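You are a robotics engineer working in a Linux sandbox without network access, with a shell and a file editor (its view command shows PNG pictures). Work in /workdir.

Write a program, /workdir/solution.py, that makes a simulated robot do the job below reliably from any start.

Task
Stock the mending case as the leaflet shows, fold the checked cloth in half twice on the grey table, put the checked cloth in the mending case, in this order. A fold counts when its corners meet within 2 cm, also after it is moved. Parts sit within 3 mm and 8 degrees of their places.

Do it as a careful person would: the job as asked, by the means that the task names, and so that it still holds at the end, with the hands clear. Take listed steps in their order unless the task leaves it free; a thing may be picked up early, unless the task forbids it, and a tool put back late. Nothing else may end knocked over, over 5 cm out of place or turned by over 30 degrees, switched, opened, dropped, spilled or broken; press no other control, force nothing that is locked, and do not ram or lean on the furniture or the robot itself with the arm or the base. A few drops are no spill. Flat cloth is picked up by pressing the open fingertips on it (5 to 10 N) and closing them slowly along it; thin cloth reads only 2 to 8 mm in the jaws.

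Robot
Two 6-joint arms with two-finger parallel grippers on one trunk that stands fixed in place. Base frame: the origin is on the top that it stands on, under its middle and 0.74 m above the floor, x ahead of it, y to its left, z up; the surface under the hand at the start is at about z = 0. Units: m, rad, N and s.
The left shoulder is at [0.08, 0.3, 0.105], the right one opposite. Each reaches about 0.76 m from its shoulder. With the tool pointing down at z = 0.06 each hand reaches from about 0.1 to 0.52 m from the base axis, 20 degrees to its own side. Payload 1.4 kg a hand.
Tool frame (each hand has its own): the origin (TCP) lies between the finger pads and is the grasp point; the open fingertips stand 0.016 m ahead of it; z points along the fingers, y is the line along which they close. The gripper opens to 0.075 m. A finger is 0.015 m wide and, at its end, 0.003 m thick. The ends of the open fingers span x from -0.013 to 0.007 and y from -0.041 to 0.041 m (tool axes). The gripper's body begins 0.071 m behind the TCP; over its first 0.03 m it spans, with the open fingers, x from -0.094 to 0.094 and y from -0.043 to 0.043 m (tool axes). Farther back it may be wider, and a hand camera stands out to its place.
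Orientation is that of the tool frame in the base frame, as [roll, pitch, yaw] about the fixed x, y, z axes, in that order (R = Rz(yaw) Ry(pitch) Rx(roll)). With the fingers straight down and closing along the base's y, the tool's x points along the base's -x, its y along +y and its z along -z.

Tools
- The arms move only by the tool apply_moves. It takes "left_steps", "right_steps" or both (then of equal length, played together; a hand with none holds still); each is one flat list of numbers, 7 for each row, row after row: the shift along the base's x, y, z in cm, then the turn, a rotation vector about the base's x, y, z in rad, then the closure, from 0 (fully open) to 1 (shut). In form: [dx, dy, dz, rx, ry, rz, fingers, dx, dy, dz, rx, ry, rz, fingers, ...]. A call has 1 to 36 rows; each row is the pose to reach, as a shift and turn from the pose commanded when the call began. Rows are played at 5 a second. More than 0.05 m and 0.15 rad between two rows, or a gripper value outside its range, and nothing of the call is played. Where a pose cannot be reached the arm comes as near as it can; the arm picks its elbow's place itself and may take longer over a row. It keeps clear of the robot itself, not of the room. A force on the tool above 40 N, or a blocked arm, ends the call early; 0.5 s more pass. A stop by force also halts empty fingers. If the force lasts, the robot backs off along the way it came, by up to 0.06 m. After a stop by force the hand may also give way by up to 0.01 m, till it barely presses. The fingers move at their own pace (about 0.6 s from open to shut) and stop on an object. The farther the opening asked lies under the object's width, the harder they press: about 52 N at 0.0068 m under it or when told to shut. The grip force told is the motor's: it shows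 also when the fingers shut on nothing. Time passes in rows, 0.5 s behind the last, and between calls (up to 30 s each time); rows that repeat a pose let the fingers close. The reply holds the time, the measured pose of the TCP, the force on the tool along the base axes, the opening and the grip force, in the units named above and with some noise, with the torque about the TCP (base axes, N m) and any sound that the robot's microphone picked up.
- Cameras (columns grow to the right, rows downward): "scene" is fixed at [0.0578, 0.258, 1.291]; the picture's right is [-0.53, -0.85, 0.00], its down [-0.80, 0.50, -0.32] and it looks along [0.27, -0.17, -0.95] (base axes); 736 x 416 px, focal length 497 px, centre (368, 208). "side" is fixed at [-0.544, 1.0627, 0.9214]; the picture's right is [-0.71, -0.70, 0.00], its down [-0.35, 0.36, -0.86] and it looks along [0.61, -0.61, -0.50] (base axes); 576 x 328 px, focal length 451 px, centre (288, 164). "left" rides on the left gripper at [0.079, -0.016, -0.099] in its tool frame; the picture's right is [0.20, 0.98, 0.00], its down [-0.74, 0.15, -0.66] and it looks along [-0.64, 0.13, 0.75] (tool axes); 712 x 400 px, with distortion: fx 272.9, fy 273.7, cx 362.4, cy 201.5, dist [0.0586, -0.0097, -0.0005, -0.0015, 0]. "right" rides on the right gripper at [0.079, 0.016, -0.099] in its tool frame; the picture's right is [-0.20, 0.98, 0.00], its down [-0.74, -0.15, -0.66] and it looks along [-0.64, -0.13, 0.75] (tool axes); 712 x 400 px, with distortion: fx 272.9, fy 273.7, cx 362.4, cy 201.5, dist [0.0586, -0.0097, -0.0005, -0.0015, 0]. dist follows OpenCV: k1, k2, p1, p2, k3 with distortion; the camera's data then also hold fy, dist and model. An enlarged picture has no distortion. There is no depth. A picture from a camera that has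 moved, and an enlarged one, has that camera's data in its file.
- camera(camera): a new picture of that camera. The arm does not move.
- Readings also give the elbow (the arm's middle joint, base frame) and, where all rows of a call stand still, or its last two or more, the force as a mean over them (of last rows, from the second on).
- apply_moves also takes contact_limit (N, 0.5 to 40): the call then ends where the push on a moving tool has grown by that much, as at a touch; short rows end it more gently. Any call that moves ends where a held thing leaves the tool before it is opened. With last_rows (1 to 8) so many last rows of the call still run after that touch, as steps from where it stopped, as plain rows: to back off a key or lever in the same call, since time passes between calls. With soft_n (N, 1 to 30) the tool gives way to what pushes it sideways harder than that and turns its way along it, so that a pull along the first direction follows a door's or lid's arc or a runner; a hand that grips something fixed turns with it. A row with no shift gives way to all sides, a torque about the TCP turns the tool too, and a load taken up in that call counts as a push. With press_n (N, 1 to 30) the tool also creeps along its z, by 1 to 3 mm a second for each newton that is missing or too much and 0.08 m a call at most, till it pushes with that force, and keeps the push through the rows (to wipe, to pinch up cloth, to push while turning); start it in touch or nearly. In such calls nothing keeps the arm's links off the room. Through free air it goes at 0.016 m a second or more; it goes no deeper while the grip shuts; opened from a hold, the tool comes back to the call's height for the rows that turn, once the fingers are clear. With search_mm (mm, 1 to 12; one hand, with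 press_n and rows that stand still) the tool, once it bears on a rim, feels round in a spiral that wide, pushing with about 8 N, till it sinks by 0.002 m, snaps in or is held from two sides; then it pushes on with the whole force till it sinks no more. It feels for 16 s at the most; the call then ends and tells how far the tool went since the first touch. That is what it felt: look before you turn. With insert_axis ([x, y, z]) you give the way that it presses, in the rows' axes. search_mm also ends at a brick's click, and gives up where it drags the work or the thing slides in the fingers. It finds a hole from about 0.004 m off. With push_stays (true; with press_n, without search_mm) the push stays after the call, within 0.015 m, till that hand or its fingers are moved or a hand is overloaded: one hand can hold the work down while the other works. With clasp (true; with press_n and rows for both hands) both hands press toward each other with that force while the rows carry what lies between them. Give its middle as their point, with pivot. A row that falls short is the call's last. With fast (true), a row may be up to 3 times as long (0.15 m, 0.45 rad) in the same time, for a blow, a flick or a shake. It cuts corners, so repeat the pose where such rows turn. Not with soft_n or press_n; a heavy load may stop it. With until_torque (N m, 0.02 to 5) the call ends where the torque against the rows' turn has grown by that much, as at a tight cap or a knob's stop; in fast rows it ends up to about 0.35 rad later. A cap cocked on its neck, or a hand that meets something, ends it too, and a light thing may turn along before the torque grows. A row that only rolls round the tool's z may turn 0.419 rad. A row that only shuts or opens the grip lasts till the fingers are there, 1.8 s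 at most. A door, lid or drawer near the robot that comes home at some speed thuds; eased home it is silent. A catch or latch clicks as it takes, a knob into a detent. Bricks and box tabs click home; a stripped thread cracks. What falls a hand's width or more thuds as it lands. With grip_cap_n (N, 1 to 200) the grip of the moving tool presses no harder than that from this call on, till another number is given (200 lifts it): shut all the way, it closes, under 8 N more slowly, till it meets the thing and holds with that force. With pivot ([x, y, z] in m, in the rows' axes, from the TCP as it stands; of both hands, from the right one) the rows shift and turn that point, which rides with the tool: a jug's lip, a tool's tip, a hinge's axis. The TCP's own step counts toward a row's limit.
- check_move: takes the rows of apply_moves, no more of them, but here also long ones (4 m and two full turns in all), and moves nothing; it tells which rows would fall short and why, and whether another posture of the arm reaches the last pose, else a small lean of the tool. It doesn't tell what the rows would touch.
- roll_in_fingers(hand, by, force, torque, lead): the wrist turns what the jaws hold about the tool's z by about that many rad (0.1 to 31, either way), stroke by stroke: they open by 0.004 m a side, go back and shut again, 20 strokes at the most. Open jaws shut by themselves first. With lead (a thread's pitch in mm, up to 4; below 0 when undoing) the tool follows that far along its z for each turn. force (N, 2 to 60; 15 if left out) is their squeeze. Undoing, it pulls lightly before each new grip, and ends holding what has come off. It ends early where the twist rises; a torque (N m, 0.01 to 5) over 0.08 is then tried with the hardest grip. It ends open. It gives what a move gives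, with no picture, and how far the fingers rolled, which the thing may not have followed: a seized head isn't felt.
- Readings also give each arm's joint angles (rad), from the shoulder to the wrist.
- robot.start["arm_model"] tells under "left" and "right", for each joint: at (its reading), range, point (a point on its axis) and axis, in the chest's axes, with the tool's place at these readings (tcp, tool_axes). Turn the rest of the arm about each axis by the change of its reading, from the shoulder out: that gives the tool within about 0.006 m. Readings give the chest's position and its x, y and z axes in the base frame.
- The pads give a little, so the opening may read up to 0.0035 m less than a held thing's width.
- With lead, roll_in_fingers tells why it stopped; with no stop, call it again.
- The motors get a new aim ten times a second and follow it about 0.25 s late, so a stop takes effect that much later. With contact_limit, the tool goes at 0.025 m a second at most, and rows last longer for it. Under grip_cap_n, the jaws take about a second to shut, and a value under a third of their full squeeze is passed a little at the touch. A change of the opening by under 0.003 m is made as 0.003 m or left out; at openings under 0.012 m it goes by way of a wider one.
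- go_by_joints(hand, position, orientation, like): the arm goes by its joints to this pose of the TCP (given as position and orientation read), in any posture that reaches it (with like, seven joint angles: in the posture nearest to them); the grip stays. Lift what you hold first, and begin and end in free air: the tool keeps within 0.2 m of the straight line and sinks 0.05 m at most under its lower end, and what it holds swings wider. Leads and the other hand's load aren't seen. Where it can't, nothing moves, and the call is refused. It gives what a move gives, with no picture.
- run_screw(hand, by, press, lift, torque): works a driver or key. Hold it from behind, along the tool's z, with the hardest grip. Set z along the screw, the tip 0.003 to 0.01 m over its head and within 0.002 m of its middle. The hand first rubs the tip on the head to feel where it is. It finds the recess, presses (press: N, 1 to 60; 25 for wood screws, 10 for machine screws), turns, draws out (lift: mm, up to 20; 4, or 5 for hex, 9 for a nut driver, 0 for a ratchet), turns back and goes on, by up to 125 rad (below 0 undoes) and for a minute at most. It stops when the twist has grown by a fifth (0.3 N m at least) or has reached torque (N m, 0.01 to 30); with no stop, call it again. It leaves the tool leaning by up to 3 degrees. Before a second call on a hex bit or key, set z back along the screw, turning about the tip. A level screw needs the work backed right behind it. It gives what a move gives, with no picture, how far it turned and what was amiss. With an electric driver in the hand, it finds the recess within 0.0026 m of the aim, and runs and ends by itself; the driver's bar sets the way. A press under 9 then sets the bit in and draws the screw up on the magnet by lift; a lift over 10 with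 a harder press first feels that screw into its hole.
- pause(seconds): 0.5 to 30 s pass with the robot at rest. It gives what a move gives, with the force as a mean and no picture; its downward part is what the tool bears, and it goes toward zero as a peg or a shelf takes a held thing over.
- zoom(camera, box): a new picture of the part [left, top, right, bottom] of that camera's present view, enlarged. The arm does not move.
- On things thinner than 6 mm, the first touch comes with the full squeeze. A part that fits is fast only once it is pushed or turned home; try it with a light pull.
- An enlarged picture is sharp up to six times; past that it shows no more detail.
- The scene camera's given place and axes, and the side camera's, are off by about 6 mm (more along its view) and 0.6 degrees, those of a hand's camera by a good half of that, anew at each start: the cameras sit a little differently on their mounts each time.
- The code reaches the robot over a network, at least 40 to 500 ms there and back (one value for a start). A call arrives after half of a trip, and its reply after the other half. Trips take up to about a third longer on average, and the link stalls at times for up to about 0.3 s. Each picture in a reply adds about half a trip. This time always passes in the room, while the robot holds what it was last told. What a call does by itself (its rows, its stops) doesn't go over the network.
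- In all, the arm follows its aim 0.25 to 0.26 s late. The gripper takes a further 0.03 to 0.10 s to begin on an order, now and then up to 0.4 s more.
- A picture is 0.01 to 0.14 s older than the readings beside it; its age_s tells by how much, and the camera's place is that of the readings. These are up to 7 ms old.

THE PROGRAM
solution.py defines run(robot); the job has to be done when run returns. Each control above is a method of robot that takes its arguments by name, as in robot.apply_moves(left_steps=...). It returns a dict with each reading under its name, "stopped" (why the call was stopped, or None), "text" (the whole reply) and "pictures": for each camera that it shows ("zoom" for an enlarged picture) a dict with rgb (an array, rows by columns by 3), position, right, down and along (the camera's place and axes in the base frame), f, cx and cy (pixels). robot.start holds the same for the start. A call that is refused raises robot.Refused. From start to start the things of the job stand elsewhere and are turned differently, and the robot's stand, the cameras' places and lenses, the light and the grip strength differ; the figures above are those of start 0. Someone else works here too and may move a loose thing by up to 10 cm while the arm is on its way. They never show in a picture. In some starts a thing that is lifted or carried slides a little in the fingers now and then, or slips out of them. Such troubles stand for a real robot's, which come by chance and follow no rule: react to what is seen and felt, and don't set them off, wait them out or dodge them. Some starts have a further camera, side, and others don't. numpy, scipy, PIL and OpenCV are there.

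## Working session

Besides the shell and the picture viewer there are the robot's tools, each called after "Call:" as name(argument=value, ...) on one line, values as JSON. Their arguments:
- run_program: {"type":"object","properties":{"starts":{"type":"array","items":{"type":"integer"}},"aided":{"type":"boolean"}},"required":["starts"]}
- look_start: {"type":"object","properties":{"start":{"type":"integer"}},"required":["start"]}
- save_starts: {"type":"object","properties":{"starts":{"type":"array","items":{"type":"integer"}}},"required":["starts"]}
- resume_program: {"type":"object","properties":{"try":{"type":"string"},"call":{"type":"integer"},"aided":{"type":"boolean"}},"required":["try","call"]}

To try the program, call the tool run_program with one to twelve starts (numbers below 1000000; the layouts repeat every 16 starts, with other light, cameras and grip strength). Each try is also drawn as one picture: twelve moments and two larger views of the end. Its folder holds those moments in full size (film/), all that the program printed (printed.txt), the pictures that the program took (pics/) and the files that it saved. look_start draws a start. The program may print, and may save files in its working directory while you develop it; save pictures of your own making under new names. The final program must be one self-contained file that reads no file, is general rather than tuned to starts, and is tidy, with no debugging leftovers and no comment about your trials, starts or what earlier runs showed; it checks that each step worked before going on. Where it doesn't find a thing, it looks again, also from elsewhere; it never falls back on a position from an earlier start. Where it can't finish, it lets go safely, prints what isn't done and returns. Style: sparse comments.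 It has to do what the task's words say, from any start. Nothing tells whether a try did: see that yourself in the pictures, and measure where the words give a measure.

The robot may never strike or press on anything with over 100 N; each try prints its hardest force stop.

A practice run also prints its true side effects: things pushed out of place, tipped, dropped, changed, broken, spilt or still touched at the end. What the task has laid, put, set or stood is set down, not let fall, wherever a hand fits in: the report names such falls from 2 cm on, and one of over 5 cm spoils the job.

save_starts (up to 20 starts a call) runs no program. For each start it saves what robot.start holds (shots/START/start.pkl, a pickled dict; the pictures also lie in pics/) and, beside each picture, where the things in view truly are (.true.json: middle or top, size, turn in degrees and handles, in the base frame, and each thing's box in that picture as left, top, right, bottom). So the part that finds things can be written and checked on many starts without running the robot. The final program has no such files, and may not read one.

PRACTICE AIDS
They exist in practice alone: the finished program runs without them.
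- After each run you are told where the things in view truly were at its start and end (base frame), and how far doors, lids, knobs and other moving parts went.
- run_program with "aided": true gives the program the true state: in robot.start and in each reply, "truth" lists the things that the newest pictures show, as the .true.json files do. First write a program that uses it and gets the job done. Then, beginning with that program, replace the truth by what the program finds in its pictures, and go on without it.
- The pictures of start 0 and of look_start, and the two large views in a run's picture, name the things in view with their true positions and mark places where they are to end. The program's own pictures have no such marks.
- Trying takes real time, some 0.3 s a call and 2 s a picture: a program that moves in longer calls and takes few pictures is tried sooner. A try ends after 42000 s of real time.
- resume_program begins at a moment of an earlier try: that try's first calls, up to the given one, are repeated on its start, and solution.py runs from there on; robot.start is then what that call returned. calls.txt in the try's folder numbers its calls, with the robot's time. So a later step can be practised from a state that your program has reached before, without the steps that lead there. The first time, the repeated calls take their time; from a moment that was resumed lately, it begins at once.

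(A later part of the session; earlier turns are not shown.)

```bash
cd /workdir && cat > t123.py <<'E'
import pickle,numpy as np
from scipy.stats import spearmanr
K,R,Yv,names,A=pickle.load(open('v/pull3.pkl','rb'))
rows=[]
for d,y,a in zip(K,Yv,A):
    N=d['N']; p=N['pressed'][-1]
    if 'low' not in N or d['n']>1 or np.linalg.norm(p[0]-p[1])<325: continue
    lo=N['low'][0]; u=(p[0]-p[1])[:2]; u/=np.linalg.norm(u); ins=(p[5]-p[0])[:2]@[-u[1],u[0]]
    rows.append((lo[5][1]-ins-lo[1][1],lo[0][1]-lo[5][1],lo[1:3,0].mean(),a[3],y[0],y[1],y[3],y[4],a[-1]))
B=np.array(rows); np.set_printoptions(precision=2,suppress=True,linewidth=200)
print(spearmanr(B)[0][:4])
for k in (0,1):
  for q in np.array_split(np.argsort(B[:,k]),6): print(B[q].mean(0).round(1),B[q][:,4:8].std(0).round(1),(B[q,-1]>19).mean().round(2))
  print()
E
python3 t123.py; grep -h splays runs/180_start4{14,06,12}/log.txt | awk 'NR%2==0'; grep -n "def reaches" -A12 src/5_robot.py; grep -n "def apart" -A10 src/5_robot.py;  grep -n "def carry" -A22 src/5_robot.py; cat t115.py | head -30
```

```text
[[ 1.   -0.01  0.    0.28 -0.24 -0.14 -0.05 -0.11  0.08]
 [-0.01  1.   -0.13 -0.02 -0.2  -0.31  0.09  0.28 -0.18]
 [ 0.   -0.13  1.    0.28 -0.23 -0.4   0.15  0.    0.3 ]
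 [ 0.28 -0.02  0.28  1.    0.11 -0.    0.01 -0.03  0.06]]
[  2.6 -16.4 254.8   9.    0.4  -6.7   1.8  -1.   17.7] [9.1 6.7 5.2 3.4] 0.26
[  8.6 -17.4 257.7  11.9   2.3  -3.8   3.4  -0.1  15.6] [6.6 4.  4.9 3.2] 0.11
[ 12.8 -17.9 254.9  10.1   1.4  -5.6   2.3   0.3  17.7] [6.7 7.  4.3 3.5] 0.37
[ 19.2 -20.4 253.7  10.4   0.4  -5.1   0.8  -0.6  17.6] [8.8 7.9 3.8 3.7] 0.32
[ 26.6 -15.3 255.7  12.8  -1.9  -6.1   3.7  -1.4  17.4] [7.8 7.6 6.8 3.8] 0.32
[ 33.2 -18.3 258.5  13.9  -4.6 -11.7   2.2  -1.1  20.3] [ 6.4 10.6  6.3  4.6] 0.42

[ 16.4 -25.4 255.9  11.2   3.1  -2.1   1.3  -1.8  17.6] [8.8 4.7 5.5 3.5] 0.37
[ 16.7 -22.  258.   12.4   0.9  -7.8   2.1  -1.   20.8] [10.5  9.1  5.8  3.2] 0.47
[ 18.7 -20.  259.4  11.8  -2.5  -7.6   3.2  -2.   18.3] [ 6.7 10.   6.4  3. ] 0.21
[ 22.5 -17.5 253.7  11.2   0.4  -4.6   1.1  -1.   15.9] [4.4 5.6 3.5 4.9] 0.16
[ 10.4 -11.9 253.6   9.6  -0.1  -5.2   2.9   0.8  15.7] [6.2 5.4 4.2 3.5] 0.21
[ 18.4  -9.  254.6  12.2  -3.8 -11.8   3.6   1.   18. ] [7.9 7.6 6.  3.2] 0.37

282 473s  splays 0.6 0.55
267 475s  splays 0.6 0.55
261 460s  splays 0.6 0.59
110:    def reaches(self, tools, margin=.015):
111-        return in_range(backward(self.root, tools) - self.offsets, margin)
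112-
113-    def aim_for(self, tools):
114-        joints = backward(self.root, np.array(tools))
115-        return forward(ROOTS[self.side], joints - sag(joints - sag(joints)) - self.offsets)
116-
117-    def look(self, points=None, arms=()):
118-        """A view from the hand camera with the hand, the mast and the given arms masked out."""
119-        fingers = [[[x, side * (self.gap / 2 + y), z] for x, z in FINGER for y in (0, finger_thickness(z))]
120-                   for side in (1, -1)]
121-        body = grid([-.098, 0], [-.06, .06], [-.064, -.09])
122-        screens = [apply(inverse(self.mount), corners) for corners in (*fingers, body)]
136:    def apart(self, joints, other_joints):
137-        (mine, radii), (theirs, _) = self.bulk(joints), self.other.bulk(other_joints)
138-        return (norm(mine[..., None, :] - theirs[..., None, :, :]) - radii - radii[:, None]).min((-1, -2))
139-
140-    def clearance(self, tools, gap=None, held=None, without=None, alone=False):
141-        """The least room round the arm at each tool pose; -1 where it is out of reach."""
142-        joints = backward(self.root, np.array(tools))
143-        reached = in_range(joints - self.offsets)
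144-        room = np.full(len(joints), -1.)
145-        if not reached.any():
146-            return room
397:    def carry(self, ways, step=.012, opening=None):
398-        """Move the hands in step through their lists of poses."""
399-        rows = {arm: [arm.goal] for arm in ways}
400-        for stops in zip(*ways.values()):
401-            count = max(len(line(rows[arm][-1], stop, step, .07)) for arm, stop in zip(ways, stops))
402-            for arm, stop in zip(ways, stops):
403-                rows[arm] += line(rows[arm][-1], stop, 1, PI, count)
404-        self.play({arm: (arm.leaning(tools[1:] + tools[-1:]), opening) for arm, tools in rows.items()})
405-
406-    def stand_aside(self, points, postures=RESTS):
407-        for arm in self.arms:
408-            with suppress(Trouble):
409-                arm.stand_aside(points, postures)
410-
411-    def look(self, points=None, covers=()):
412-        """A view from the scene camera with the robot and the covers masked out."""
413-        frame = self.scene.frame
414-        screens = outlines(frame, self.arms) + [apply(inverse(frame), cover) for cover in covers]
415-        view, _ = self.scene.take(frame, screens, points)
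416-        keep(view, self.scene)  #D
417-        return view
418-
419-
from devlib import *
import re
exec(open('src/dev_hooks.py').read().split('def load_state')[1].join(['def load_state','']).split('\ndef ')[0])
for r in sorted(glob.glob('runs/*/state_fold1.pkl')):
    if not re.search(sys.argv[1],r): continue
    f=load_state(open(r,'rb').read()); f.sheet=f.sheet.facing(X); goal=np.minimum([.263, .125, 0] + f.beside[1] * (Y - .3 * X), [.285, .11, 0]); out=[]; t=time.time()
    if sys.argv[2:]: f.sheet.frame=planar(np.array([.226,.148,.13]))
    def slide(goal,turn):
        m,w=next(f.plan_slides(goal,turn)); f.sheet.frame=m[-1]@f.sheet.frame; out.append(''.join(a.side[0] for a in w)+' '+' '.join(repr(f.sheet).replace('[',' ').replace(']',' ').split()[1:4]))
    f.slide=slide
    try: f.arrange(goal,-PI/2)
    except Exception as e: out.append(repr(e))
    print(r[5:-16],goal[:2].round(3),' | '.join(out),'%.1fs'%(time.time()-t))
```

```bash
cd /workdir && cp -r src old/src_v18
cat > e.py <<'E'
from ed import *
f='7_cloth.py'
sub(f,"""        misfit = norm(drifts - drift)[:, None] + 5 * off_line + .2 * abs(unit(force) @ spots.T - .04)
""","""        lead = unit(force) @ spots.T
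        pushed = (unit(force) @ rests.T).max(1, keepdims=True) - lead
        misfit = norm(drifts - drift)[:, None] + 5 * off_line + .2 * abs(lead - .04) + 2 * np.maximum(pushed - .13, 0)
""")
sub(f,'''each with the drift that fits it."""
''','''each with the drift that fits it.

        A long stretch of cloth that is pushed ahead of the spot would pleat.
        """
''')
sub(f,"""    def square_up(self, middle):
        spacing, self.onward = self.spacing() + self.STRETCH, -X
""","""    def square_up(self, middle, onward):
        spacing, self.onward = self.spacing() + self.STRETCH, onward
""")
sub(f,"self.square_up(beside + [.47, .19, 0])","self.square_up(beside + [.47, .19, 0], -X)")
sub(f,"""        self.square_up(beside + [.28, .16, 0])
""","""        held = np.mean([*self.corners.values()], 0)
        middle = held + (.28 - held[0]) / self.onward[0] * self.onward
        self.square_up(middle + max(beside[1] + .13 - middle[1], 0) * Y + self.ASIDE * Y, self.onward)
        dev('NOTE aside', (beside[1] + .13 - middle[1]) * 1000, heading(-self.onward))  #D
""")
sub(f,"""        for stop in self.DOWN: self.go(stop); dev_look(self.arms)  #D
        if 0:  #D
            self.go(*self.DOWN)
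        dev_now(self.rig, 'low')  #D
""","""        self.go(*self.DOWN)
        dev_now(self.rig, 'low'); dev_look(self.arms)  #D
""")
sub(f,"""    NEAR = (-.069, .03, TILT),
    DOWN = (-.14, .11, .15), (-.085, .05, TILT)
""","""    DOWN = (-.185, .115, .3), (-.15, .112, TILT), (-.11, .095, TILT), (-.085, .075, TILT)
    NEAR = (-.085, .05, TILT), (-.069, .035, TILT)
    ASIDE = 0
""")
sub(f,"turn = rot((before[right] - self.corners[right])[1] / CLOTH * Z)","turn = rot((before[right] - self.corners[right]) @ self.inward(right) / CLOTH * Z)")
sub(f,"""            self.arrange(np.minimum([.263, .125, 0] + self.beside[1] * (Y - .3 * X), [.285, .11, 0]), -PI / 2)
""","""            # Where the case is near, the strip lies aslant, so that the right hand reaches it and lands clear of the case.
            slant = np.clip(4 * self.beside[1] + .2, 0, .22)
            self.arrange(np.array([.28 - .18 * slant, min(self.beside[1] + .14, .135), 0]), slant - PI / 2)
""")
E
python3 e.py && cat > t115.py <<'E'
from devlib import *
import re
exec(open('src/dev_hooks.py').read().split('def load_state')[1].join(['def load_state','']).split('\ndef ')[0])
class Done(Exception): pass
def save_state(*a): raise Done
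for r in sorted(glob.glob('runs/*/state_fold1.pkl')):
    if not re.search(sys.argv[1],r): continue
    f=load_state(open(r,'rb').read()); out=[]; t=time.time(); dev=lambda *a:out.append(str(np.round(a[1:],2)))
    def slide(goal,turn):
        m,w=next(f.plan_slides(goal,turn)); f.sheet.frame=m[-1]@f.sheet.frame; out.append(''.join(a.side[0]+str(tip(x[[0,-1]])[:,:2].round(2).ravel()) for a,x in w.items())+' '+' '.join(repr(f.sheet).replace('[',' ').replace(']',' ').split()[1:4]))
    f.slide=slide
    try: f.fold(SecondFold)
    except Done: pass
    except Exception as e: out.append(repr(e))
    print(r[5:-16],' | '.join(out),'%.1fs'%(time.time()-t))
E
python3 t115.py '183|180_start4(0[089]|12)'
```

```text
splays 0.6 0.59
180_start400 l[0.36 0.32 0.38 0.17]r[0.35 0.08 0.14 0.12] 259. 146. -1.35 | l[0.38 0.17 0.36 0.16]r[0.14 0.12 0.12 0.11] 240. 135. -1.35 | NameError("name 'save_state' is not defined") 1.3s
splays 0.6 0.55
180_start408 l[0.36 0.26 0.4  0.09]r[0.35 0.02 0.16 0.09] 280. 89. -1.57 | NameError("name 'save_state' is not defined") 0.6s
splays 0.6 0.55
180_start409 l[0.36 0.2  0.4  0.03]r[ 0.35 -0.04  0.16  0.03] 280. 30. -1.57 | NameError("name 'save_state' is not defined") 0.6s
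splays 0.6 0.59
180_start412 l[0.36 0.32 0.41 0.19]r[0.35 0.08 0.18 0.14] 293. 167. -1.35 | l[0.24 0.12 0.19 0.08] 240. 125. -1.35 | NameError("name 'save_state' is not defined") 1.5s
splays 0.6 0.59
183_start0 l[0.37 0.32 0.41 0.19]r[0.35 0.08 0.17 0.14] 292. 166. -1.35 | l[0.41 0.19 0.36 0.16]r[0.17 0.14 0.12 0.11] 240. 135. -1.35 | NameError("name 'save_state' is not defined") 1.1s
splays 0.6 0.55
183_start109 l[0.37 0.24 0.4  0.06]r[ 0.36 -0.    0.16  0.06] 280. 59. -1.57 | NameError("name 'save_state' is not defined") 0.5s
splays 0.6 0.55
183_start13 l[0.36 0.23 0.4  0.05]r[ 0.36 -0.01  0.16  0.05] 280. 54. -1.57 | NameError("name 'save_state' is not defined") 0.6s
splays 0.6 0.55
183_start401 l[0.37 0.23 0.4  0.06]r[ 0.35 -0.01  0.16  0.06] 280. 57. -1.57 | NameError("name 'save_state' is not defined") 0.6s
splays 0.6 0.55
183_start403 l[0.37 0.18 0.4  0.01]r[ 0.37 -0.06  0.16  0.01] 280. 5. -1.57 | NameError("name 'save_state' is not defined") 0.6s
splays 0.6 0.55
183_start404 l[0.36 0.18 0.4  0.  ]r[ 0.36 -0.06  0.16  0.  ] 280. 4. -1.57 | NameError("name 'save_state' is not defined") 0.6s
splays 0.6 0.55
183_start405 l[0.36 0.33 0.41 0.19]r[0.35 0.09 0.18 0.14] 293. 167. -1.35 | l[0.41 0.19 0.36 0.16]r[0.18 0.14 0.12 0.11] 240. 135. -1.35 | NameError("name 'save_state' is not defined") 1.2s
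splays 0.6 0.55
183_start406 l[0.36 0.32 0.38 0.17]r[0.35 0.08 0.14 0.12] 258. 146. -1.35 | l[0.38 0.17 0.36 0.16]r[0.14 0.12 0.12 0.11] 240. 135. -1.35 | NameError("name 'save_state' is not defined") 1.1s
splays 0.6 0.55
183_start410 l[0.36 0.26 0.4  0.09]r[0.35 0.02 0.16 0.09] 280. 86. -1.57 | NameError("name 'save_state' is not defined") 0.6s
splays 0.6 0.59
183_start414 l[0.37 0.32 0.41 0.19]r[0.35 0.08 0.18 0.14] 292. 166. -1.35 | l[0.41 0.19 0.36 0.16]r[0.18 0.14 0.12 0.11] 240. 135. -1.35 | NameError("name 'save_state' is not defined") 1.1s
splays 0.6 0.59
183_start415 l[0.34 0.32 0.4  0.22]r[0.32 0.08 0.17 0.17] 291. 165. -1.35 | l[0.41 0.19 0.36 0.16]r[0.17 0.14 0.12 0.11] 240. 135. -1.35 | NameError("name 'save_state' is not defined") 1.3s
splays 0.6 0.55
183_start45 l[0.36 0.23 0.4  0.06]r[ 0.34 -0.01  0.16  0.06] 280. 55. -1.57 | NameError("name 'save_state' is not defined") 0.6s
```

```bash
cd /workdir && cat > x/var.py <<'E'
VAR={n:dict(look=1,stow=1) for n in range(600)}
E
python3 bx.py x/var.py x/c20.py && timeout 500 python3 -u mock.py 6 | cut -c1-200 | tail -32; grep -h "aside\|splays" log.txt | tail -3
```

```text
2711 lines
== 6
16 27s  slide [0.3   0.168 0.   ] -0.2 left right [0.33 0.34 0.29 0.29] [0.33 0.1  0.25 0.06] expect sheet [307. 173.] 0.02 [340. 340.] 0.93
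32 62s  TIGHT r ['fold', 'make', 'take_up', 'pinch'] -4 [ 0.48 -0.03  0.02] own 211 range 0.51
33 64s  TIGHT r ['fold', 'make', 'take_up', 'pinch'] -4 [ 0.48 -0.03  0.02] own 211 range 0.51
34 65s  TIGHT r ['make', 'take_up', 'pinch', 'squeeze'] -4 [ 0.52 -0.03  0.02] own 211 range 0.43
35 69s  TIGHT r ['make', 'take_up', 'pinch', 'carry'] -4 [ 0.5  -0.03  0.02] own 206 range 0.39
36 70s  TIGHT r ['fold', 'make', 'go', 'carry'] 5 [ 0.49 -0.02  0.03] own 209 range 0.41
68 150s  slide [0.2404 0.135  0.    ] -1.3508 left right [0.32 0.3  0.41 0.19] [0.32 0.06 0.18 0.14] expect sheet [296. 167.] -1.27 [166. 333.] 1.00
77 167s  TIGHT r ['arrange', 'slide', 'travel', 'follow'] 99 [0.2  0.03 0.11] own 97 range 0.01
83 181s  slide [0.2404 0.135  0.    ] -0.0795 left right [0.41 0.2  0.36 0.16] [0.18 0.13 0.12 0.11] expect sheet [249. 139.] -1.34 [166. 333.] 1.00
98 215s  TIGHT r ['fold', 'make', 'take_up', 'pinch'] -13 [ 0.42 -0.05  0.01] own 205 range 0.38
99 217s  TIGHT r ['fold', 'make', 'take_up', 'pinch'] -11 [ 0.4  -0.05  0.01] own 202 range 0.37
100 218s  TIGHT r ['make', 'take_up', 'pinch', 'squeeze'] -11 [ 0.4  -0.05  0.01] own 199 range 0.36
101 222s  TIGHT r ['make', 'take_up', 'pinch', 'carry'] -8 [ 0.39 -0.06  0.02] own 198 range 0.36
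102 224s  TIGHT r ['take_up', 'missed', 'go', 'carry'] 5 [ 0.39 -0.05  0.03] own 202 range 0.38
143 328s  slide [0.415  0.1332 0.    ] -1.5817 left [0.34 0.18 0.51 0.22] expect sheet [475. 173.] -1.52 [166. 166.] 1.00
152 346s  slide [0.415  0.1332 0.    ] -0.0608 left [0.45 0.15 0.38 0.11] expect sheet [423. 138.] -1.57 [166. 166.] 1.00
159 361s  TROUBLE the folded cloth is not where it was seen [('persist', 2541), ('stow', 2514), ('draw_in', 2485), ('pinch_peak', 2446)]
174 386s  TROUBLE the folded cloth is not where it was seen [('persist', 2541), ('stow', 2514), ('draw_in', 2485), ('pinch_peak', 2446)]
185 403s  TROUBLE the folded cloth is not where it was seen [('persist', 2541), ('stow', 2514), ('draw_in', 2485), ('pinch_peak', 2446)]
196 421s  TROUBLE the folded cloth is not where it was seen [('persist', 2541), ('stow', 2514), ('draw_in', 2485), ('pinch_peak', 2446)]
207 438s  TROUBLE the folded cloth is not where it was seen [('persist', 2541), ('stow', 2514), ('draw_in', 2485), ('pinch_peak', 2446)]
209 438s  CRASH Trouble('the folded cloth is not where it was seen') [('run', 2710), ('persist', 2546), ('persist', 2541), ('stow', 2514), ('draw_in', 2485), ('pinch_peak', 2446)]grep: log.txt: No such file or directory
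```

```bash
cd /workdir && grep -n "HAND_BALLS =" -A6 src/*.py | cut -c1-220; grep -n "^WALL\|WALL_TOP =\|CASE_SIDE" src/3_room.py | head -3; cat > t124.py <<'E'
from devlib import *
exec(open('src/dev_hooks.py').read().split('def load_state')[1].join(['def load_state','']).split('\ndef ')[0])
f=load_state(open('runs/183_start414/state_fold1.pkl','rb').read()); r=f.rig.right; room=f.room
for slant in (0,.22):
 for y in (.1,.12,.135,.15):
  s=Sheet(planar(np.array([.28-.18*slant,y,slant-PI/2])),[.16,.333]); F=SecondFold(f.rig,s); out=[]
  for sp in (.45,.5,.55,.59,.63):
    F.splays[r]=sp; t=F.tool(r,.028,0,0,-.02); b=HAND_BALLS*r.mirror; p=apply(t,b[:,:3]); d=room.distance(p)-b[:,3]
    out.append(f"{sp}:{d.min()*1000:4.0f} {p[d.argmin()].round(3)[1:]} {int(r.reaches(t[None],.08)[0])}")
  print(slant,y,tip(t)[:2].round(3),*out)
E
python3 t124.py
```

```text
src/1_geometry.py:196:HAND_BALLS = np.vstack([
src/1_geometry.py-197-    grid(np.linspace(-.083, -.005, 4), np.linspace(-.038, .038, 4), [-.079], [.015]),
src/1_geometry.py-198-    grid([-.044], [0], [-.11, -.14, -.166], [.036]),
src/1_geometry.py-199-    grid(np.linspace(0, .065, 6), [.013], [-.112], [.008]),
src/1_geometry.py-200-    [[.091, .019, -.111, .019]]])
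src/1_geometry.py-201-LINK_BALLS = (grid([0], [0], np.linspace(0, .264, 9), [.042]),
src/1_geometry.py-202-              np.linspace([0, 0, .03, .05], [.245, 0, .06, .04], 7),
41:    boxes = [([CASE_FRONT, -1, 0], [TRAY_FRONT, CASE_SIDE, BOARD]),
42:             ([TRAY_FRONT, -1, 0], [CASE_BACK, CASE_SIDE, TRAY_FLOOR]),
43:             ([TRAY_FRONT, -1, 0], [TRAY_FRONT + WALL, CASE_SIDE, WALL_TOP]),
0 0.1 [0.428 0.052] 0.45:  53 [-0.085  0.077] 1 0.5:  47 [-0.089  0.071] 1 0.55:  40 [-0.092  0.064] 1 0.59:  34 [-0.094  0.058] 1 0.63:  29 [-0.096  0.053] 1
0 0.12 [0.428 0.072] 0.45:  44 [-0.065  0.077] 1 0.5:  41 [-0.069  0.071] 1 0.55:  39 [-0.072  0.064] 1 0.59:  34 [-0.074  0.058] 1 0.63:  29 [-0.076  0.053] 1
0 0.135 [0.428 0.087] 0.45:  37 [-0.05   0.077] 1 0.5:  32 [-0.054  0.071] 1 0.55:  28 [-0.057  0.064] 1 0.59:  25 [-0.059  0.058] 1 0.63:  23 [-0.061  0.053] 1
0 0.15 [0.428 0.102] 0.45:  33 [-0.035  0.077] 1 0.5:  27 [-0.039  0.071] 1 0.55:  21 [-0.042  0.064] 1 0.59:  17 [-0.044  0.058] 1 0.63:  13 [-0.046  0.053] 1
0.22 0.1 [0.396 0.086] 0.45:  38 [-0.052  0.077] 1 0.5:  33 [-0.056  0.071] 1 0.55:  30 [-0.059  0.064] 1 0.59:  27 [-0.061  0.058] 1 0.63:  25 [-0.063  0.053] 1
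0.22 0.12 [0.396 0.106] 0.45:  33 [-0.032  0.077] 1 0.5:  26 [-0.036  0.071] 1 0.55:  20 [-0.039  0.064] 1 0.59:  16 [-0.041  0.058] 1 0.63:  11 [-0.043  0.053] 1
0.22 0.135 [0.396 0.121] 0.45:  33 [-0.017  0.077] 1 0.5:  26 [-0.021  0.071] 1 0.55:  19 [-0.024  0.064] 1 0.59:  13 [-0.026  0.058] 1 0.63:   8 [-0.028  0.053] 1
0.22 0.15 [0.396 0.136] 0.45:  36 [-0.002  0.077] 0 0.5:  29 [-0.006  0.071] 1 0.55:  21 [-0.009  0.064] 1 0.59:  15 [-0.011  0.058] 1 0.63:   9 [-0.013  0.053] 1
```

Call:
run_program(starts=[406,410,45,415,0,403,414,13,404,109,405,401], aided=true)

```text
start 406: the program ran to its end; ended at 513 s after 306 calls; force stops 0; side effects: none; picture: runs/184_start406/film.png
truly, at the start (base frame, m): cotton spool middle [0.381, -0.362, 0.017], turned -148.0 degrees; cotton spool middle [0.199, -0.219, 0.017], turned 176.0 degrees; cotton spool middle [0.358, -0.48, 0.017], turned -150.0 degrees; cotton spool middle [0.137, -0.377, 0.017], turned 28.0 degrees; cotton spool middle [0.444, -0.449, 0.017], turned 179.0 degrees; pin pot middle [0.237, -0.303, 0.013], turned 19.0 degrees; thimble middle [0.129, -0.243, 0.011], turned -41.0 degrees; needle tube middle [0.496, -0.3, 0.031], turned -67.0 degrees; tape measure middle [0.555, -0.318, 0.008], turned -37.0 degrees; checked cloth middle [0.4, 0.235, 0.001], its own corners [[0.222, 0.401, 0.002], [0.237, 0.067, 0.001], [0.569, 0.076, 0.001], [0.554, 0.409, 0.001]], 100% lying open; grey table top [0.348, 0.08, 0.0], turned -90.0 degrees; mending case top [0.441, -0.142, 0.005], turned -90.0 degrees; mending case middle [0.398, -0.142, 0.017], turned -90.0 degrees; mending kit leaflet middle [0.666, 0.253, 0.143], turned -89.0 degrees
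truly, at the end (base frame, m): cotton spool middle [0.381, -0.362, 0.017], turned -148.0 degrees; cotton spool middle [0.199, -0.219, 0.017], turned 176.0 degrees; cotton spool middle [0.358, -0.48, 0.017], turned -150.0 degrees; cotton spool middle [0.137, -0.377, 0.017], turned 28.0 degrees; cotton spool middle [0.444, -0.449, 0.017], turned 179.0 degrees; pin pot middle [0.237, -0.303, 0.013], turned 19.0 degrees; thimble middle [0.129, -0.243, 0.011], turned -41.0 degrees; needle tube middle [0.496, -0.3, 0.031], turned -67.0 degrees; tape measure middle [0.555, -0.318, 0.008], turned -37.0 degrees; checked cloth middle [0.447, -0.16, 0.01], its own corners [[0.357, -0.095, 0.025], [0.362, -0.094, 0.007], [0.369, -0.09, 0.007], [0.367, -0.081, 0.014]], 27% lying open; grey table top [0.348, 0.08, 0.0], turned -90.0 degrees; mending case top [0.441, -0.142, 0.005], turned -90.0 degrees; mending case middle [0.398, -0.142, 0.017], turned -90.0 degrees; mending kit leaflet middle [0.666, 0.253, 0.143], turned -89.0 degrees

start 410: the program ran to its end; ended at 448 s after 314 calls; force stops 0; side effects: none; picture: runs/184_start410/film.png
truly, at the start (base frame, m): cotton spool middle [0.123, -0.439, 0.017], turned -124.0 degrees; cotton spool middle [0.41, -0.429, 0.017], turned -116.0 degrees; cotton spool middle [0.235, -0.405, 0.017], turned 1.0 degrees; cotton spool middle [0.623, -0.323, 0.017], turned -165.0 degrees; cotton spool middle [0.309, -0.442, 0.017], turned -82.0 degrees; pin pot middle [0.337, -0.519, 0.013], turned -90.0 degrees; thimble middle [0.503, -0.441, 0.011], turned 87.0 degrees; needle tube middle [0.338, -0.589, 0.031], turned 54.0 degrees; tape measure middle [0.554, -0.508, 0.008], turned -115.0 degrees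; checked cloth middle [0.332, 0.099, 0.001], its own corners [[0.164, 0.275, 0.002], [0.159, -0.059, 0.001], [0.492, -0.07, 0.001], [0.496, 0.264, 0.001]], 100% lying open; grey table top [0.348, -0.02, 0.0], turned -90.0 degrees; mending case top [0.441, -0.242, 0.005], turned -90.0 degrees; mending kit leaflet middle [0.666, 0.09, 0.143], turned -88.0 degrees; mending case middle [0.398, -0.242, 0.017], turned -90.0 degrees
truly, at the end (base frame, m): cotton spool middle [0.123, -0.439, 0.017], turned -124.0 degrees; cotton spool middle [0.41, -0.429, 0.017], turned -116.0 degrees; cotton spool middle [0.235, -0.405, 0.017], turned 1.0 degrees; cotton spool middle [0.623, -0.323, 0.017], turned -165.0 degrees; cotton spool middle [0.309, -0.442, 0.017], turned -82.0 degrees; pin pot middle [0.337, -0.519, 0.013], turned -90.0 degrees; thimble middle [0.503, -0.441, 0.011], turned 87.0 degrees; needle tube middle [0.338, -0.589, 0.031], turned 54.0 degrees; tape measure middle [0.554, -0.508, 0.008], turned -115.0 degrees; checked cloth middle [0.445, -0.24, 0.01], its own corners [[0.361, -0.162, 0.014], [0.365, -0.166, 0.006], [0.369, -0.162, 0.007], [0.374, -0.153, 0.012]], 25% lying open; grey table top [0.348, -0.02, 0.0], turned -90.0 degrees; mending case top [0.441, -0.242, 0.005], turned -90.0 degrees; mending kit leaflet middle [0.666, 0.09, 0.143], turned -88.0 degrees; mending case middle [0.398, -0.242, 0.017], turned -90.0 degrees

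start 45: the program ran to its end; ended at 420 s after 285 calls; force stops 0; side effects: none; picture: runs/184_start45/film.png
truly, at the start (base frame, m): cotton spool middle [0.056, -0.473, 0.017], turned -27.0 degrees; cotton spool middle [0.288, -0.62, 0.017], turned 107.0 degrees; cotton spool middle [0.468, -0.498, 0.017], turned 150.0 degrees; cotton spool middle [0.14, -0.47, 0.017], turned 128.0 degrees; cotton spool middle [0.198, -0.545, 0.017], turned -156.0 degrees; pin pot middle [0.396, -0.567, 0.013], turned 113.0 degrees; thimble middle [0.585, -0.343, 0.011], turned 150.0 degrees; needle tube middle [0.487, -0.581, 0.031], turned -117.0 degrees; tape measure middle [0.256, -0.475, 0.008], turned 70.0 degrees; checked cloth middle [0.334, 0.066, 0.001], its own corners [[0.168, 0.244, 0.002], [0.159, -0.089, 0.001], [0.491, -0.105, 0.001], [0.5, 0.229, 0.001]], 100% lying open; grey table top [0.298, -0.07, 0.0], turned -90.0 degrees; mending case top [0.391, -0.292, 0.005], turned -90.0 degrees; mending kit leaflet middle [0.613, 0.055, 0.143], turned -87.0 degrees
truly, at the end (base frame, m): cotton spool middle [0.056, -0.473, 0.017], turned -27.0 degrees; cotton spool middle [0.288, -0.62, 0.017], turned 107.0 degrees; cotton spool middle [0.468, -0.498, 0.017], turned 150.0 degrees; cotton spool middle [0.14, -0.47, 0.017], turned 128.0 degrees; cotton spool middle [0.198, -0.545, 0.017], turned -156.0 degrees; pin pot middle [0.396, -0.567, 0.013], turned 113.0 degrees; thimble middle [0.585, -0.343, 0.011], turned 150.0 degrees; needle tube middle [0.487, -0.581, 0.031], turned -117.0 degrees; tape measure middle [0.256, -0.475, 0.008], turned 70.0 degrees; checked cloth middle [0.404, -0.3, 0.009], its own corners [[0.328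, -0.23, 0.018], [0.324, -0.224, 0.006], [0.327, -0.211, 0.007], [0.328, -0.217, 0.019]], 28% lying open; grey table top [0.298, -0.07, 0.0], turned -90.0 degrees; mending case top [0.391, -0.292, 0.005], turned -90.0 degrees

start 415: the program ran to its end; ended at 655 s after 368 calls; force stops 0; side effects: none; picture: runs/184_start415/film.png
truly, at the start (base frame, m): cotton spool middle [0.34, -0.462, 0.017], turned 42.0 degrees; cotton spool middle [0.438, -0.356, 0.017], turned 110.0 degrees; cotton spool middle [0.577, -0.315, 0.017], turned -36.0 degrees; cotton spool middle [0.215, -0.371, 0.017], turned 172.0 degrees; cotton spool middle [0.581, -0.475, 0.017], turned 101.0 degrees; pin pot middle [0.191, -0.281, 0.013], turned -2.0 degrees; thimble middle [0.186, -0.18, 0.011], turned -105.0 degrees; tape measure middle [0.149, -0.461, 0.008], turned -81.0 degrees; checked cloth middle [0.335, 0.195, 0.001], its own corners [[0.136, 0.335, 0.002], [0.197, 0.007, 0.001], [0.525, 0.061, 0.001], [0.464, 0.389, 0.001]], 100% lying open; grey table top [0.348, 0.08, 0.0], turned -90.0 degrees; mending case top [0.441, -0.142, 0.005], turned -90.0 degrees; mending case middle [0.398, -0.142, 0.017], turned -90.0 degrees; mending kit leaflet middle [0.659, 0.2, 0.143], turned -88.0 degrees
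truly, at the end (base frame, m): cotton spool middle [0.34, -0.462, 0.017], turned 42.0 degrees; cotton spool middle [0.438, -0.356, 0.017], turned 110.0 degrees; cotton spool middle [0.577, -0.315, 0.017], turned -36.0 degrees; cotton spool middle [0.215, -0.371, 0.017], turned 172.0 degrees; cotton spool middle [0.581, -0.475, 0.017], turned 101.0 degrees; pin pot middle [0.191, -0.281, 0.013], turned -2.0 degrees; thimble middle [0.186, -0.18, 0.011], turned -105.0 degrees; tape measure middle [0.149, -0.461, 0.008], turned -81.0 degrees; checked cloth middle [0.441, -0.148, 0.01], its own corners [[0.361, -0.072, 0.02], [0.36, -0.078, 0.006], [0.362, -0.069, 0.006], [0.364, -0.067, 0.019]], 27% lying open; grey table top [0.348, 0.08, 0.0], turned -90.0 degrees; mending case top [0.441, -0.142, 0.005], turned -90.0 degrees; mending case middle [0.398, -0.142, 0.017], turned -90.0 degrees

start 0: the program ran to its end; ended at 556 s after 294 calls; force stops 0; side effects: none; picture: runs/184_start0/film.png
truly, at the start (base frame, m): cotton spool middle [0.608, -0.289, 0.017], turned -85.0 degrees; cotton spool middle [0.57, -0.341, 0.017], turned -99.0 degrees; cotton spool middle [0.171, -0.197, 0.017], turned 55.0 degrees; cotton spool middle [0.337, -0.315, 0.017], turned 88.0 degrees; cotton spool middle [0.617, -0.213, 0.017], turned -111.0 degrees; pin pot middle [0.293, -0.381, 0.013], turned 149.0 degrees; thimble middle [0.333, -0.47, 0.011], turned -112.0 degrees; needle tube middle [0.398, -0.299, 0.031], turned 33.0 degrees; tape measure middle [0.475, -0.467, 0.008], turned -158.0 degrees; checked cloth middle [0.386, 0.232, 0.001], its own corners [[0.227, 0.417, 0.002], [0.205, 0.084, 0.001], [0.536, 0.055, 0.001], [0.559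, 0.388, 0.001]], 100% lying open; grey table top [0.348, 0.08, 0.0], turned -90.0 degrees; mending case top [0.441, -0.142, 0.005], turned -90.0 degrees; mending case middle [0.398, -0.142, 0.017], turned -90.0 degrees; mending kit leaflet middle [0.647, 0.203, 0.143], turned -90.0 degrees
truly, at the end (base frame, m): cotton spool middle [0.608, -0.289, 0.017], turned -85.0 degrees; cotton spool middle [0.57, -0.341, 0.017], turned -99.0 degrees; cotton spool middle [0.171, -0.197, 0.017], turned 55.0 degrees; cotton spool middle [0.337, -0.315, 0.017], turned 88.0 degrees; cotton spool middle [0.617, -0.213, 0.017], turned -111.0 degrees; pin pot middle [0.293, -0.381, 0.013], turned 149.0 degrees; thimble middle [0.333, -0.47, 0.011], turned -112.0 degrees; needle tube middle [0.398, -0.299, 0.031], turned 33.0 degrees; tape measure middle [0.475, -0.467, 0.008], turned -158.0 degrees; checked cloth middle [0.44, -0.148, 0.013], its own corners [[0.359, -0.086, 0.021], [0.346, -0.095, 0.006], [0.35, -0.091, 0.007], [0.356, -0.079, 0.019]], 25% lying open; grey table top [0.348, 0.08, 0.0], turned -90.0 degrees; mending case top [0.441, -0.142, 0.005], turned -90.0 degrees; mending case middle [0.398, -0.142, 0.017], turned -90.0 degrees; mending kit leaflet middle [0.647, 0.203, 0.143], turned -90.0 degrees

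start 403: the program ran to its end; ended at 405 s after 283 calls; force stops 0; side effects: none; picture: runs/184_start403/film.png
truly, at the start (base frame, m): cotton spool middle [0.429, -0.584, 0.017], turned 102.0 degrees; cotton spool middle [0.557, -0.492, 0.017], turned -61.0 degrees; cotton spool middle [0.473, -0.566, 0.017], turned -85.0 degrees; cotton spool middle [-0.007, -0.446, 0.017], turned 120.0 degrees; cotton spool middle [0.31, -0.71, 0.017], turned 102.0 degrees; pin pot middle [0.603, -0.441, 0.013], turned -161.0 degrees; thimble middle [0.214, -0.69, 0.011], turned 23.0 degrees; needle tube middle [0.584, -0.56, 0.031], turned -131.0 degrees; tape measure middle [0.243, -0.606, 0.008], turned 13.0 degrees; checked cloth middle [0.323, -0.017, 0.001], its own corners [[0.105, 0.092, 0.002], [0.213, -0.224, 0.001], [0.529, -0.122, 0.001], [0.421, 0.194, 0.001]], 100% lying open; grey table top [0.298, -0.17, 0.0], turned -90.0 degrees; mending case top [0.391, -0.392, 0.005], turned -90.0 degrees; mending kit leaflet middle [0.614, 0.011, 0.143], turned -91.0 degrees; mending case middle [0.348, -0.392, 0.017], turned -90.0 degrees
truly, at the end (base frame, m): cotton spool middle [0.429, -0.584, 0.017], turned 102.0 degrees; cotton spool middle [0.557, -0.492, 0.017], turned -61.0 degrees; cotton spool middle [0.473, -0.566, 0.017], turned -85.0 degrees; cotton spool middle [-0.007, -0.446, 0.017], turned 120.0 degrees; cotton spool middle [0.31, -0.71, 0.017], turned 102.0 degrees; pin pot middle [0.603, -0.441, 0.013], turned -161.0 degrees; thimble middle [0.214, -0.69, 0.011], turned 23.0 degrees; needle tube middle [0.584, -0.56, 0.031], turned -131.0 degrees; tape measure middle [0.243, -0.606, 0.008], turned 13.0 degrees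; checked cloth middle [0.396, -0.384, 0.011], its own corners [[0.315, -0.312, 0.019], [0.32, -0.301, 0.007], [0.322, -0.306, 0.008], [0.327, -0.3, 0.014]], 26% lying open; grey table top [0.298, -0.17, 0.0], turned -90.0 degrees; mending case top [0.391, -0.392, 0.005], turned -90.0 degrees; mending kit leaflet middle [0.614, 0.011, 0.143], turned -91.0 degrees; mending case middle [0.348, -0.392, 0.017], turned -90.0 degrees

start 414: the program ran to its end; ended at 447 s after 294 calls; force stops 0; side effects: none; picture: runs/184_start414/film.png
truly, at the start (base frame, m): cotton spool middle [0.465, -0.314, 0.017], turned 29.0 degrees; cotton spool middle [0.592, -0.308, 0.017], turned -33.0 degrees; cotton spool middle [0.27, -0.454, 0.017], turned 60.0 degrees; cotton spool middle [0.146, -0.342, 0.017], turned 137.0 degrees; cotton spool middle [0.273, -0.372, 0.017], turned 65.0 degrees; pin pot middle [0.342, -0.43, 0.013], turned 57.0 degrees; thimble middle [0.162, -0.124, 0.011], turned 9.0 degrees; needle tube middle [0.473, -0.396, 0.031], turned -18.0 degrees; tape measure middle [0.331, -0.327, 0.008], turned -177.0 degrees; checked cloth middle [0.369, 0.211, 0.001], its own corners [[0.194, 0.38, 0.002], [0.203, 0.046, 0.001], [0.536, 0.049, 0.001], [0.526, 0.383, 0.001]], 100% lying open; grey table top [0.348, 0.08, 0.0], turned -90.0 degrees; mending case top [0.441, -0.142, 0.005], turned -90.0 degrees; mending case middle [0.398, -0.142, 0.017], turned -90.0 degrees; mending kit leaflet middle [0.674, 0.284, 0.143], turned -91.0 degrees
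truly, at the end (base frame, m): cotton spool middle [0.465, -0.314, 0.017], turned 29.0 degrees; cotton spool middle [0.592, -0.308, 0.017], turned -33.0 degrees; cotton spool middle [0.27, -0.454, 0.017], turned 60.0 degrees; cotton spool middle [0.146, -0.342, 0.017], turned 137.0 degrees; cotton spool middle [0.273, -0.372, 0.017], turned 65.0 degrees; pin pot middle [0.342, -0.43, 0.013], turned 57.0 degrees; thimble middle [0.162, -0.124, 0.011], turned 9.0 degrees; needle tube middle [0.473, -0.396, 0.031], turned -18.0 degrees; tape measure middle [0.331, -0.327, 0.008], turned -177.0 degrees; checked cloth middle [0.457, -0.162, 0.009], its own corners [[0.383, -0.085, 0.017], [0.374, -0.089, 0.006], [0.378, -0.08, 0.006], [0.38, -0.078, 0.015]], 27% lying open; grey table top [0.348, 0.08, 0.0], turned -90.0 degrees; mending case top [0.441, -0.142, 0.005], turned -90.0 degrees; mending case middle [0.398, -0.142, 0.017], turned -90.0 degrees

start 13: the program ran to its end; ended at 428 s after 281 calls; force stops 0; side effects: none; picture: runs/184_start13/film.png
truly, at the start (base frame, m): cotton spool middle [0.056, -0.473, 0.017], turned -27.0 degrees; cotton spool middle [0.288, -0.62, 0.017], turned 107.0 degrees; cotton spool middle [0.468, -0.498, 0.017], turned 150.0 degrees; cotton spool middle [0.14, -0.47, 0.017], turned 128.0 degrees; cotton spool middle [0.198, -0.545, 0.017], turned -156.0 degrees; pin pot middle [0.396, -0.567, 0.013], turned 113.0 degrees; thimble middle [0.585, -0.343, 0.011], turned 150.0 degrees; needle tube middle [0.487, -0.581, 0.031], turned -117.0 degrees; tape measure middle [0.256, -0.475, 0.008], turned 70.0 degrees; checked cloth middle [0.334, 0.066, 0.001], its own corners [[0.168, 0.244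, 0.002], [0.159, -0.089, 0.001], [0.491, -0.105, 0.001], [0.5, 0.229, 0.001]], 100% lying open; grey table top [0.298, -0.07, 0.0], turned -90.0 degrees; mending case top [0.391, -0.292, 0.005], turned -90.0 degrees; mending kit leaflet middle [0.613, 0.055, 0.143], turned -87.0 degrees
truly, at the end (base frame, m): cotton spool middle [0.056, -0.473, 0.017], turned -27.0 degrees; cotton spool middle [0.288, -0.62, 0.017], turned 107.0 degrees; cotton spool middle [0.468, -0.498, 0.017], turned 150.0 degrees; cotton spool middle [0.14, -0.47, 0.017], turned 128.0 degrees; cotton spool middle [0.198, -0.545, 0.017], turned -156.0 degrees; pin pot middle [0.396, -0.567, 0.013], turned 113.0 degrees; thimble middle [0.585, -0.343, 0.011], turned 150.0 degrees; needle tube middle [0.487, -0.581, 0.031], turned -117.0 degrees; tape measure middle [0.256, -0.475, 0.008], turned 70.0 degrees; checked cloth middle [0.397, -0.287, 0.011], its own corners [[0.321, -0.209, 0.018], [0.321, -0.206, 0.006], [0.324, -0.21, 0.008], [0.325, -0.202, 0.014]], 25% lying open; grey table top [0.298, -0.07, 0.0], turned -90.0 degrees; mending case top [0.391, -0.292, 0.005], turned -90.0 degrees; mending kit leaflet middle [0.613, 0.055, 0.143], turned -87.0 degrees

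start 404: the program ran to its end; ended at 446 s after 275 calls; force stops 0; side effects: none; picture: runs/184_start404/film.png
truly, at the start (base frame, m): cotton spool middle [0.238, -0.55, 0.017], turned -22.0 degrees; cotton spool middle [0.297, -0.564, 0.017], turned -26.0 degrees; cotton spool middle [0.179, -0.671, 0.017], turned -90.0 degrees; cotton spool middle [0.074, -0.525, 0.017], turned -172.0 degrees; cotton spool middle [0.421, -0.557, 0.017], turned 168.0 degrees; pin pot middle [0.36, -0.617, 0.013], turned -133.0 degrees; thimble middle [0.366, -0.712, 0.011], turned -142.0 degrees; needle tube middle [0.007, -0.447, 0.031], turned -57.0 degrees; tape measure middle [0.113, -0.59, 0.008], turned 7.0 degrees; checked cloth middle [0.284, -0.082, 0.001], its own corners [[0.092, 0.068, 0.002], [0.136, -0.263, 0.001], [0.466, -0.226, 0.001], [0.423, 0.105, 0.001]], 100% lying open; grey table top [0.298, -0.17, 0.0], turned -90.0 degrees; mending case top [0.391, -0.392, 0.005], turned -90.0 degrees; mending case middle [0.348, -0.392, 0.017], turned -90.0 degrees; mending kit leaflet middle [0.611, -0.083, 0.143], turned -89.0 degrees
truly, at the end (base frame, m): cotton spool middle [0.238, -0.55, 0.017], turned -22.0 degrees; cotton spool middle [0.297, -0.564, 0.017], turned -26.0 degrees; cotton spool middle [0.179, -0.671, 0.017], turned -90.0 degrees; cotton spool middle [0.074, -0.525, 0.017], turned -172.0 degrees; cotton spool middle [0.421, -0.557, 0.017], turned 168.0 degrees; pin pot middle [0.36, -0.617, 0.013], turned -133.0 degrees; thimble middle [0.366, -0.712, 0.011], turned -142.0 degrees; needle tube middle [0.007, -0.447, 0.031], turned -57.0 degrees; tape measure middle [0.113, -0.59, 0.008], turned 7.0 degrees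; checked cloth middle [0.409, -0.388, 0.009], its own corners [[0.329, -0.312, 0.017], [0.333, -0.316, 0.006], [0.33, -0.308, 0.007], [0.328, -0.303, 0.017]], 27% lying open; grey table top [0.298, -0.17, 0.0], turned -90.0 degrees; mending case top [0.391, -0.392, 0.005], turned -90.0 degrees; mending kit leaflet middle [0.611, -0.083, 0.143], turned -89.0 degrees; mending case middle [0.348, -0.392, 0.017], turned -90.0 degrees

start 109: the program ran to its end; ended at 369 s after 265 calls; force stops 0; side effects: none; picture: runs/184_start109/film.png
truly, at the start (base frame, m): cotton spool middle [0.056, -0.473, 0.017], turned -27.0 degrees; cotton spool middle [0.288, -0.62, 0.017], turned 107.0 degrees; cotton spool middle [0.468, -0.498, 0.017], turned 150.0 degrees; cotton spool middle [0.14, -0.47, 0.017], turned 128.0 degrees; cotton spool middle [0.198, -0.545, 0.017], turned -156.0 degrees; pin pot middle [0.396, -0.567, 0.013], turned 113.0 degrees; thimble middle [0.585, -0.343, 0.011], turned 150.0 degrees; needle tube middle [0.487, -0.581, 0.031], turned -117.0 degrees; tape measure middle [0.256, -0.475, 0.008], turned 70.0 degrees; checked cloth middle [0.334, 0.066, 0.001], its own corners [[0.168, 0.244, 0.002], [0.159, -0.089, 0.001], [0.491, -0.105, 0.001], [0.5, 0.229, 0.001]], 100% lying open; grey table top [0.298, -0.07, 0.0], turned -90.0 degrees; mending case top [0.391, -0.292, 0.005], turned -90.0 degrees; mending kit leaflet middle [0.613, 0.055, 0.143], turned -87.0 degrees
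truly, at the end (base frame, m): cotton spool middle [0.056, -0.473, 0.017], turned -27.0 degrees; cotton spool middle [0.288, -0.62, 0.017], turned 107.0 degrees; cotton spool middle [0.468, -0.498, 0.017], turned 150.0 degrees; cotton spool middle [0.14, -0.47, 0.017], turned 128.0 degrees; cotton spool middle [0.198, -0.545, 0.017], turned -156.0 degrees; pin pot middle [0.396, -0.567, 0.013], turned 113.0 degrees; thimble middle [0.585, -0.343, 0.011], turned 150.0 degrees; needle tube middle [0.487, -0.581, 0.031], turned -117.0 degrees; tape measure middle [0.256, -0.475, 0.008], turned 70.0 degrees; checked cloth middle [0.406, -0.316, 0.01], its own corners [[0.323, -0.246, 0.017], [0.324, -0.24, 0.006], [0.323, -0.237, 0.008], [0.326, -0.238, 0.015]], 27% lying open; grey table top [0.298, -0.07, 0.0], turned -90.0 degrees; mending case top [0.391, -0.292, 0.005], turned -90.0 degrees

start 405: the program ran to its end; ended at 710 s after 491 calls; force stops 0; side effects: none; picture: runs/184_start405/film.png
truly, at the start (base frame, m): cotton spool middle [0.391, -0.34, 0.017], turned 119.0 degrees; cotton spool middle [0.42, -0.41, 0.017], turned 96.0 degrees; cotton spool middle [0.271, -0.38, 0.017], turned 52.0 degrees; cotton spool middle [0.318, -0.478, 0.017], turned -21.0 degrees; cotton spool middle [0.153, -0.262, 0.017], turned 86.0 degrees; pin pot middle [0.335, -0.321, 0.013], turned 126.0 degrees; thimble middle [0.583, -0.333, 0.011], turned 71.0 degrees; needle tube middle [0.445, -0.316, 0.031], turned 153.0 degrees; tape measure middle [0.223, -0.44, 0.008], turned 131.0 degrees; checked cloth middle [0.365, 0.21, 0.001], its own corners [[0.146, 0.317, 0.002], [0.257, 0.003, 0.001], [0.572, 0.107, 0.001], [0.461, 0.422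, 0.001]], 100% lying open; mending case top [0.441, -0.142, 0.005], turned -90.0 degrees; mending case middle [0.398, -0.142, 0.017], turned -90.0 degrees; mending kit leaflet middle [0.662, 0.301, 0.143], turned -94.0 degrees
truly, at the end (base frame, m): cotton spool middle [0.391, -0.34, 0.017], turned 119.0 degrees; cotton spool middle [0.42, -0.41, 0.017], turned 96.0 degrees; cotton spool middle [0.271, -0.38, 0.017], turned 52.0 degrees; cotton spool middle [0.318, -0.478, 0.017], turned -21.0 degrees; cotton spool middle [0.153, -0.262, 0.017], turned 86.0 degrees; pin pot middle [0.335, -0.321, 0.013], turned 126.0 degrees; thimble middle [0.583, -0.333, 0.011], turned 71.0 degrees; needle tube middle [0.445, -0.316, 0.031], turned 153.0 degrees; tape measure middle [0.223, -0.44, 0.008], turned 131.0 degrees; checked cloth middle [0.256, 0.141, 0.004], its own corners [[0.38, 0.079, 0.016], [0.125, 0.032, 0.001], [0.12, 0.037, 0.004], [0.352, 0.083, 0.019]], 45% lying open; grey table top [0.348, 0.08, 0.0], turned -90.0 degrees; mending case top [0.441, -0.142, 0.005], turned -90.0 degrees; mending case middle [0.398, -0.142, 0.017], turned -90.0 degrees; mending kit leaflet middle [0.662, 0.301, 0.143], turned -94.0 degrees

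start 401: the program ran to its end; ended at 366 s after 268 calls; force stops 0; side effects: none; picture: runs/184_start401/film.png
truly, at the start (base frame, m): cotton spool middle [0.13, -0.549, 0.017], turned 121.0 degrees; cotton spool middle [0.202, -0.575, 0.017], turned -163.0 degrees; cotton spool middle [0.37, -0.457, 0.017], turned -91.0 degrees; cotton spool middle [0.022, -0.419, 0.017], turned 75.0 degrees; cotton spool middle [0.473, -0.537, 0.017], turned 107.0 degrees; pin pot middle [0.28, -0.479, 0.013], turned 41.0 degrees; thimble middle [0.557, -0.437, 0.011], turned 62.0 degrees; needle tube middle [0.431, -0.588, 0.031], turned 64.0 degrees; tape measure middle [0.617, -0.387, 0.008], turned 70.0 degrees; checked cloth middle [0.334, 0.078, 0.001], its own corners [[0.124, 0.201, 0.002], [0.21, -0.121, 0.001], [0.533, -0.041, 0.001], [0.446, 0.281, 0.001]], 100% lying open; grey table top [0.298, -0.07, 0.0], turned -90.0 degrees; mending case top [0.391, -0.292, 0.005], turned -90.0 degrees; mending case middle [0.348, -0.292, 0.017], turned -90.0 degrees; mending kit leaflet middle [0.614, 0.014, 0.143], turned -91.0 degrees
truly, at the end (base frame, m): cotton spool middle [0.13, -0.549, 0.017], turned 121.0 degrees; cotton spool middle [0.202, -0.575, 0.017], turned -163.0 degrees; cotton spool middle [0.37, -0.457, 0.017], turned -91.0 degrees; cotton spool middle [0.022, -0.419, 0.017], turned 75.0 degrees; cotton spool middle [0.473, -0.537, 0.017], turned 107.0 degrees; pin pot middle [0.28, -0.479, 0.013], turned 41.0 degrees; thimble middle [0.557, -0.437, 0.011], turned 62.0 degrees; needle tube middle [0.431, -0.588, 0.031], turned 64.0 degrees; tape measure middle [0.617, -0.387, 0.008], turned 70.0 degrees; checked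 cloth middle [0.412, -0.298, 0.01], its own corners [[0.344, -0.214, 0.024], [0.342, -0.219, 0.006], [0.344, -0.212, 0.007], [0.364, -0.22, 0.013]], 27% lying open; grey table top [0.298, -0.07, 0.0], turned -90.0 degrees; mending case top [0.391, -0.292, 0.005], turned -90.0 degrees
```

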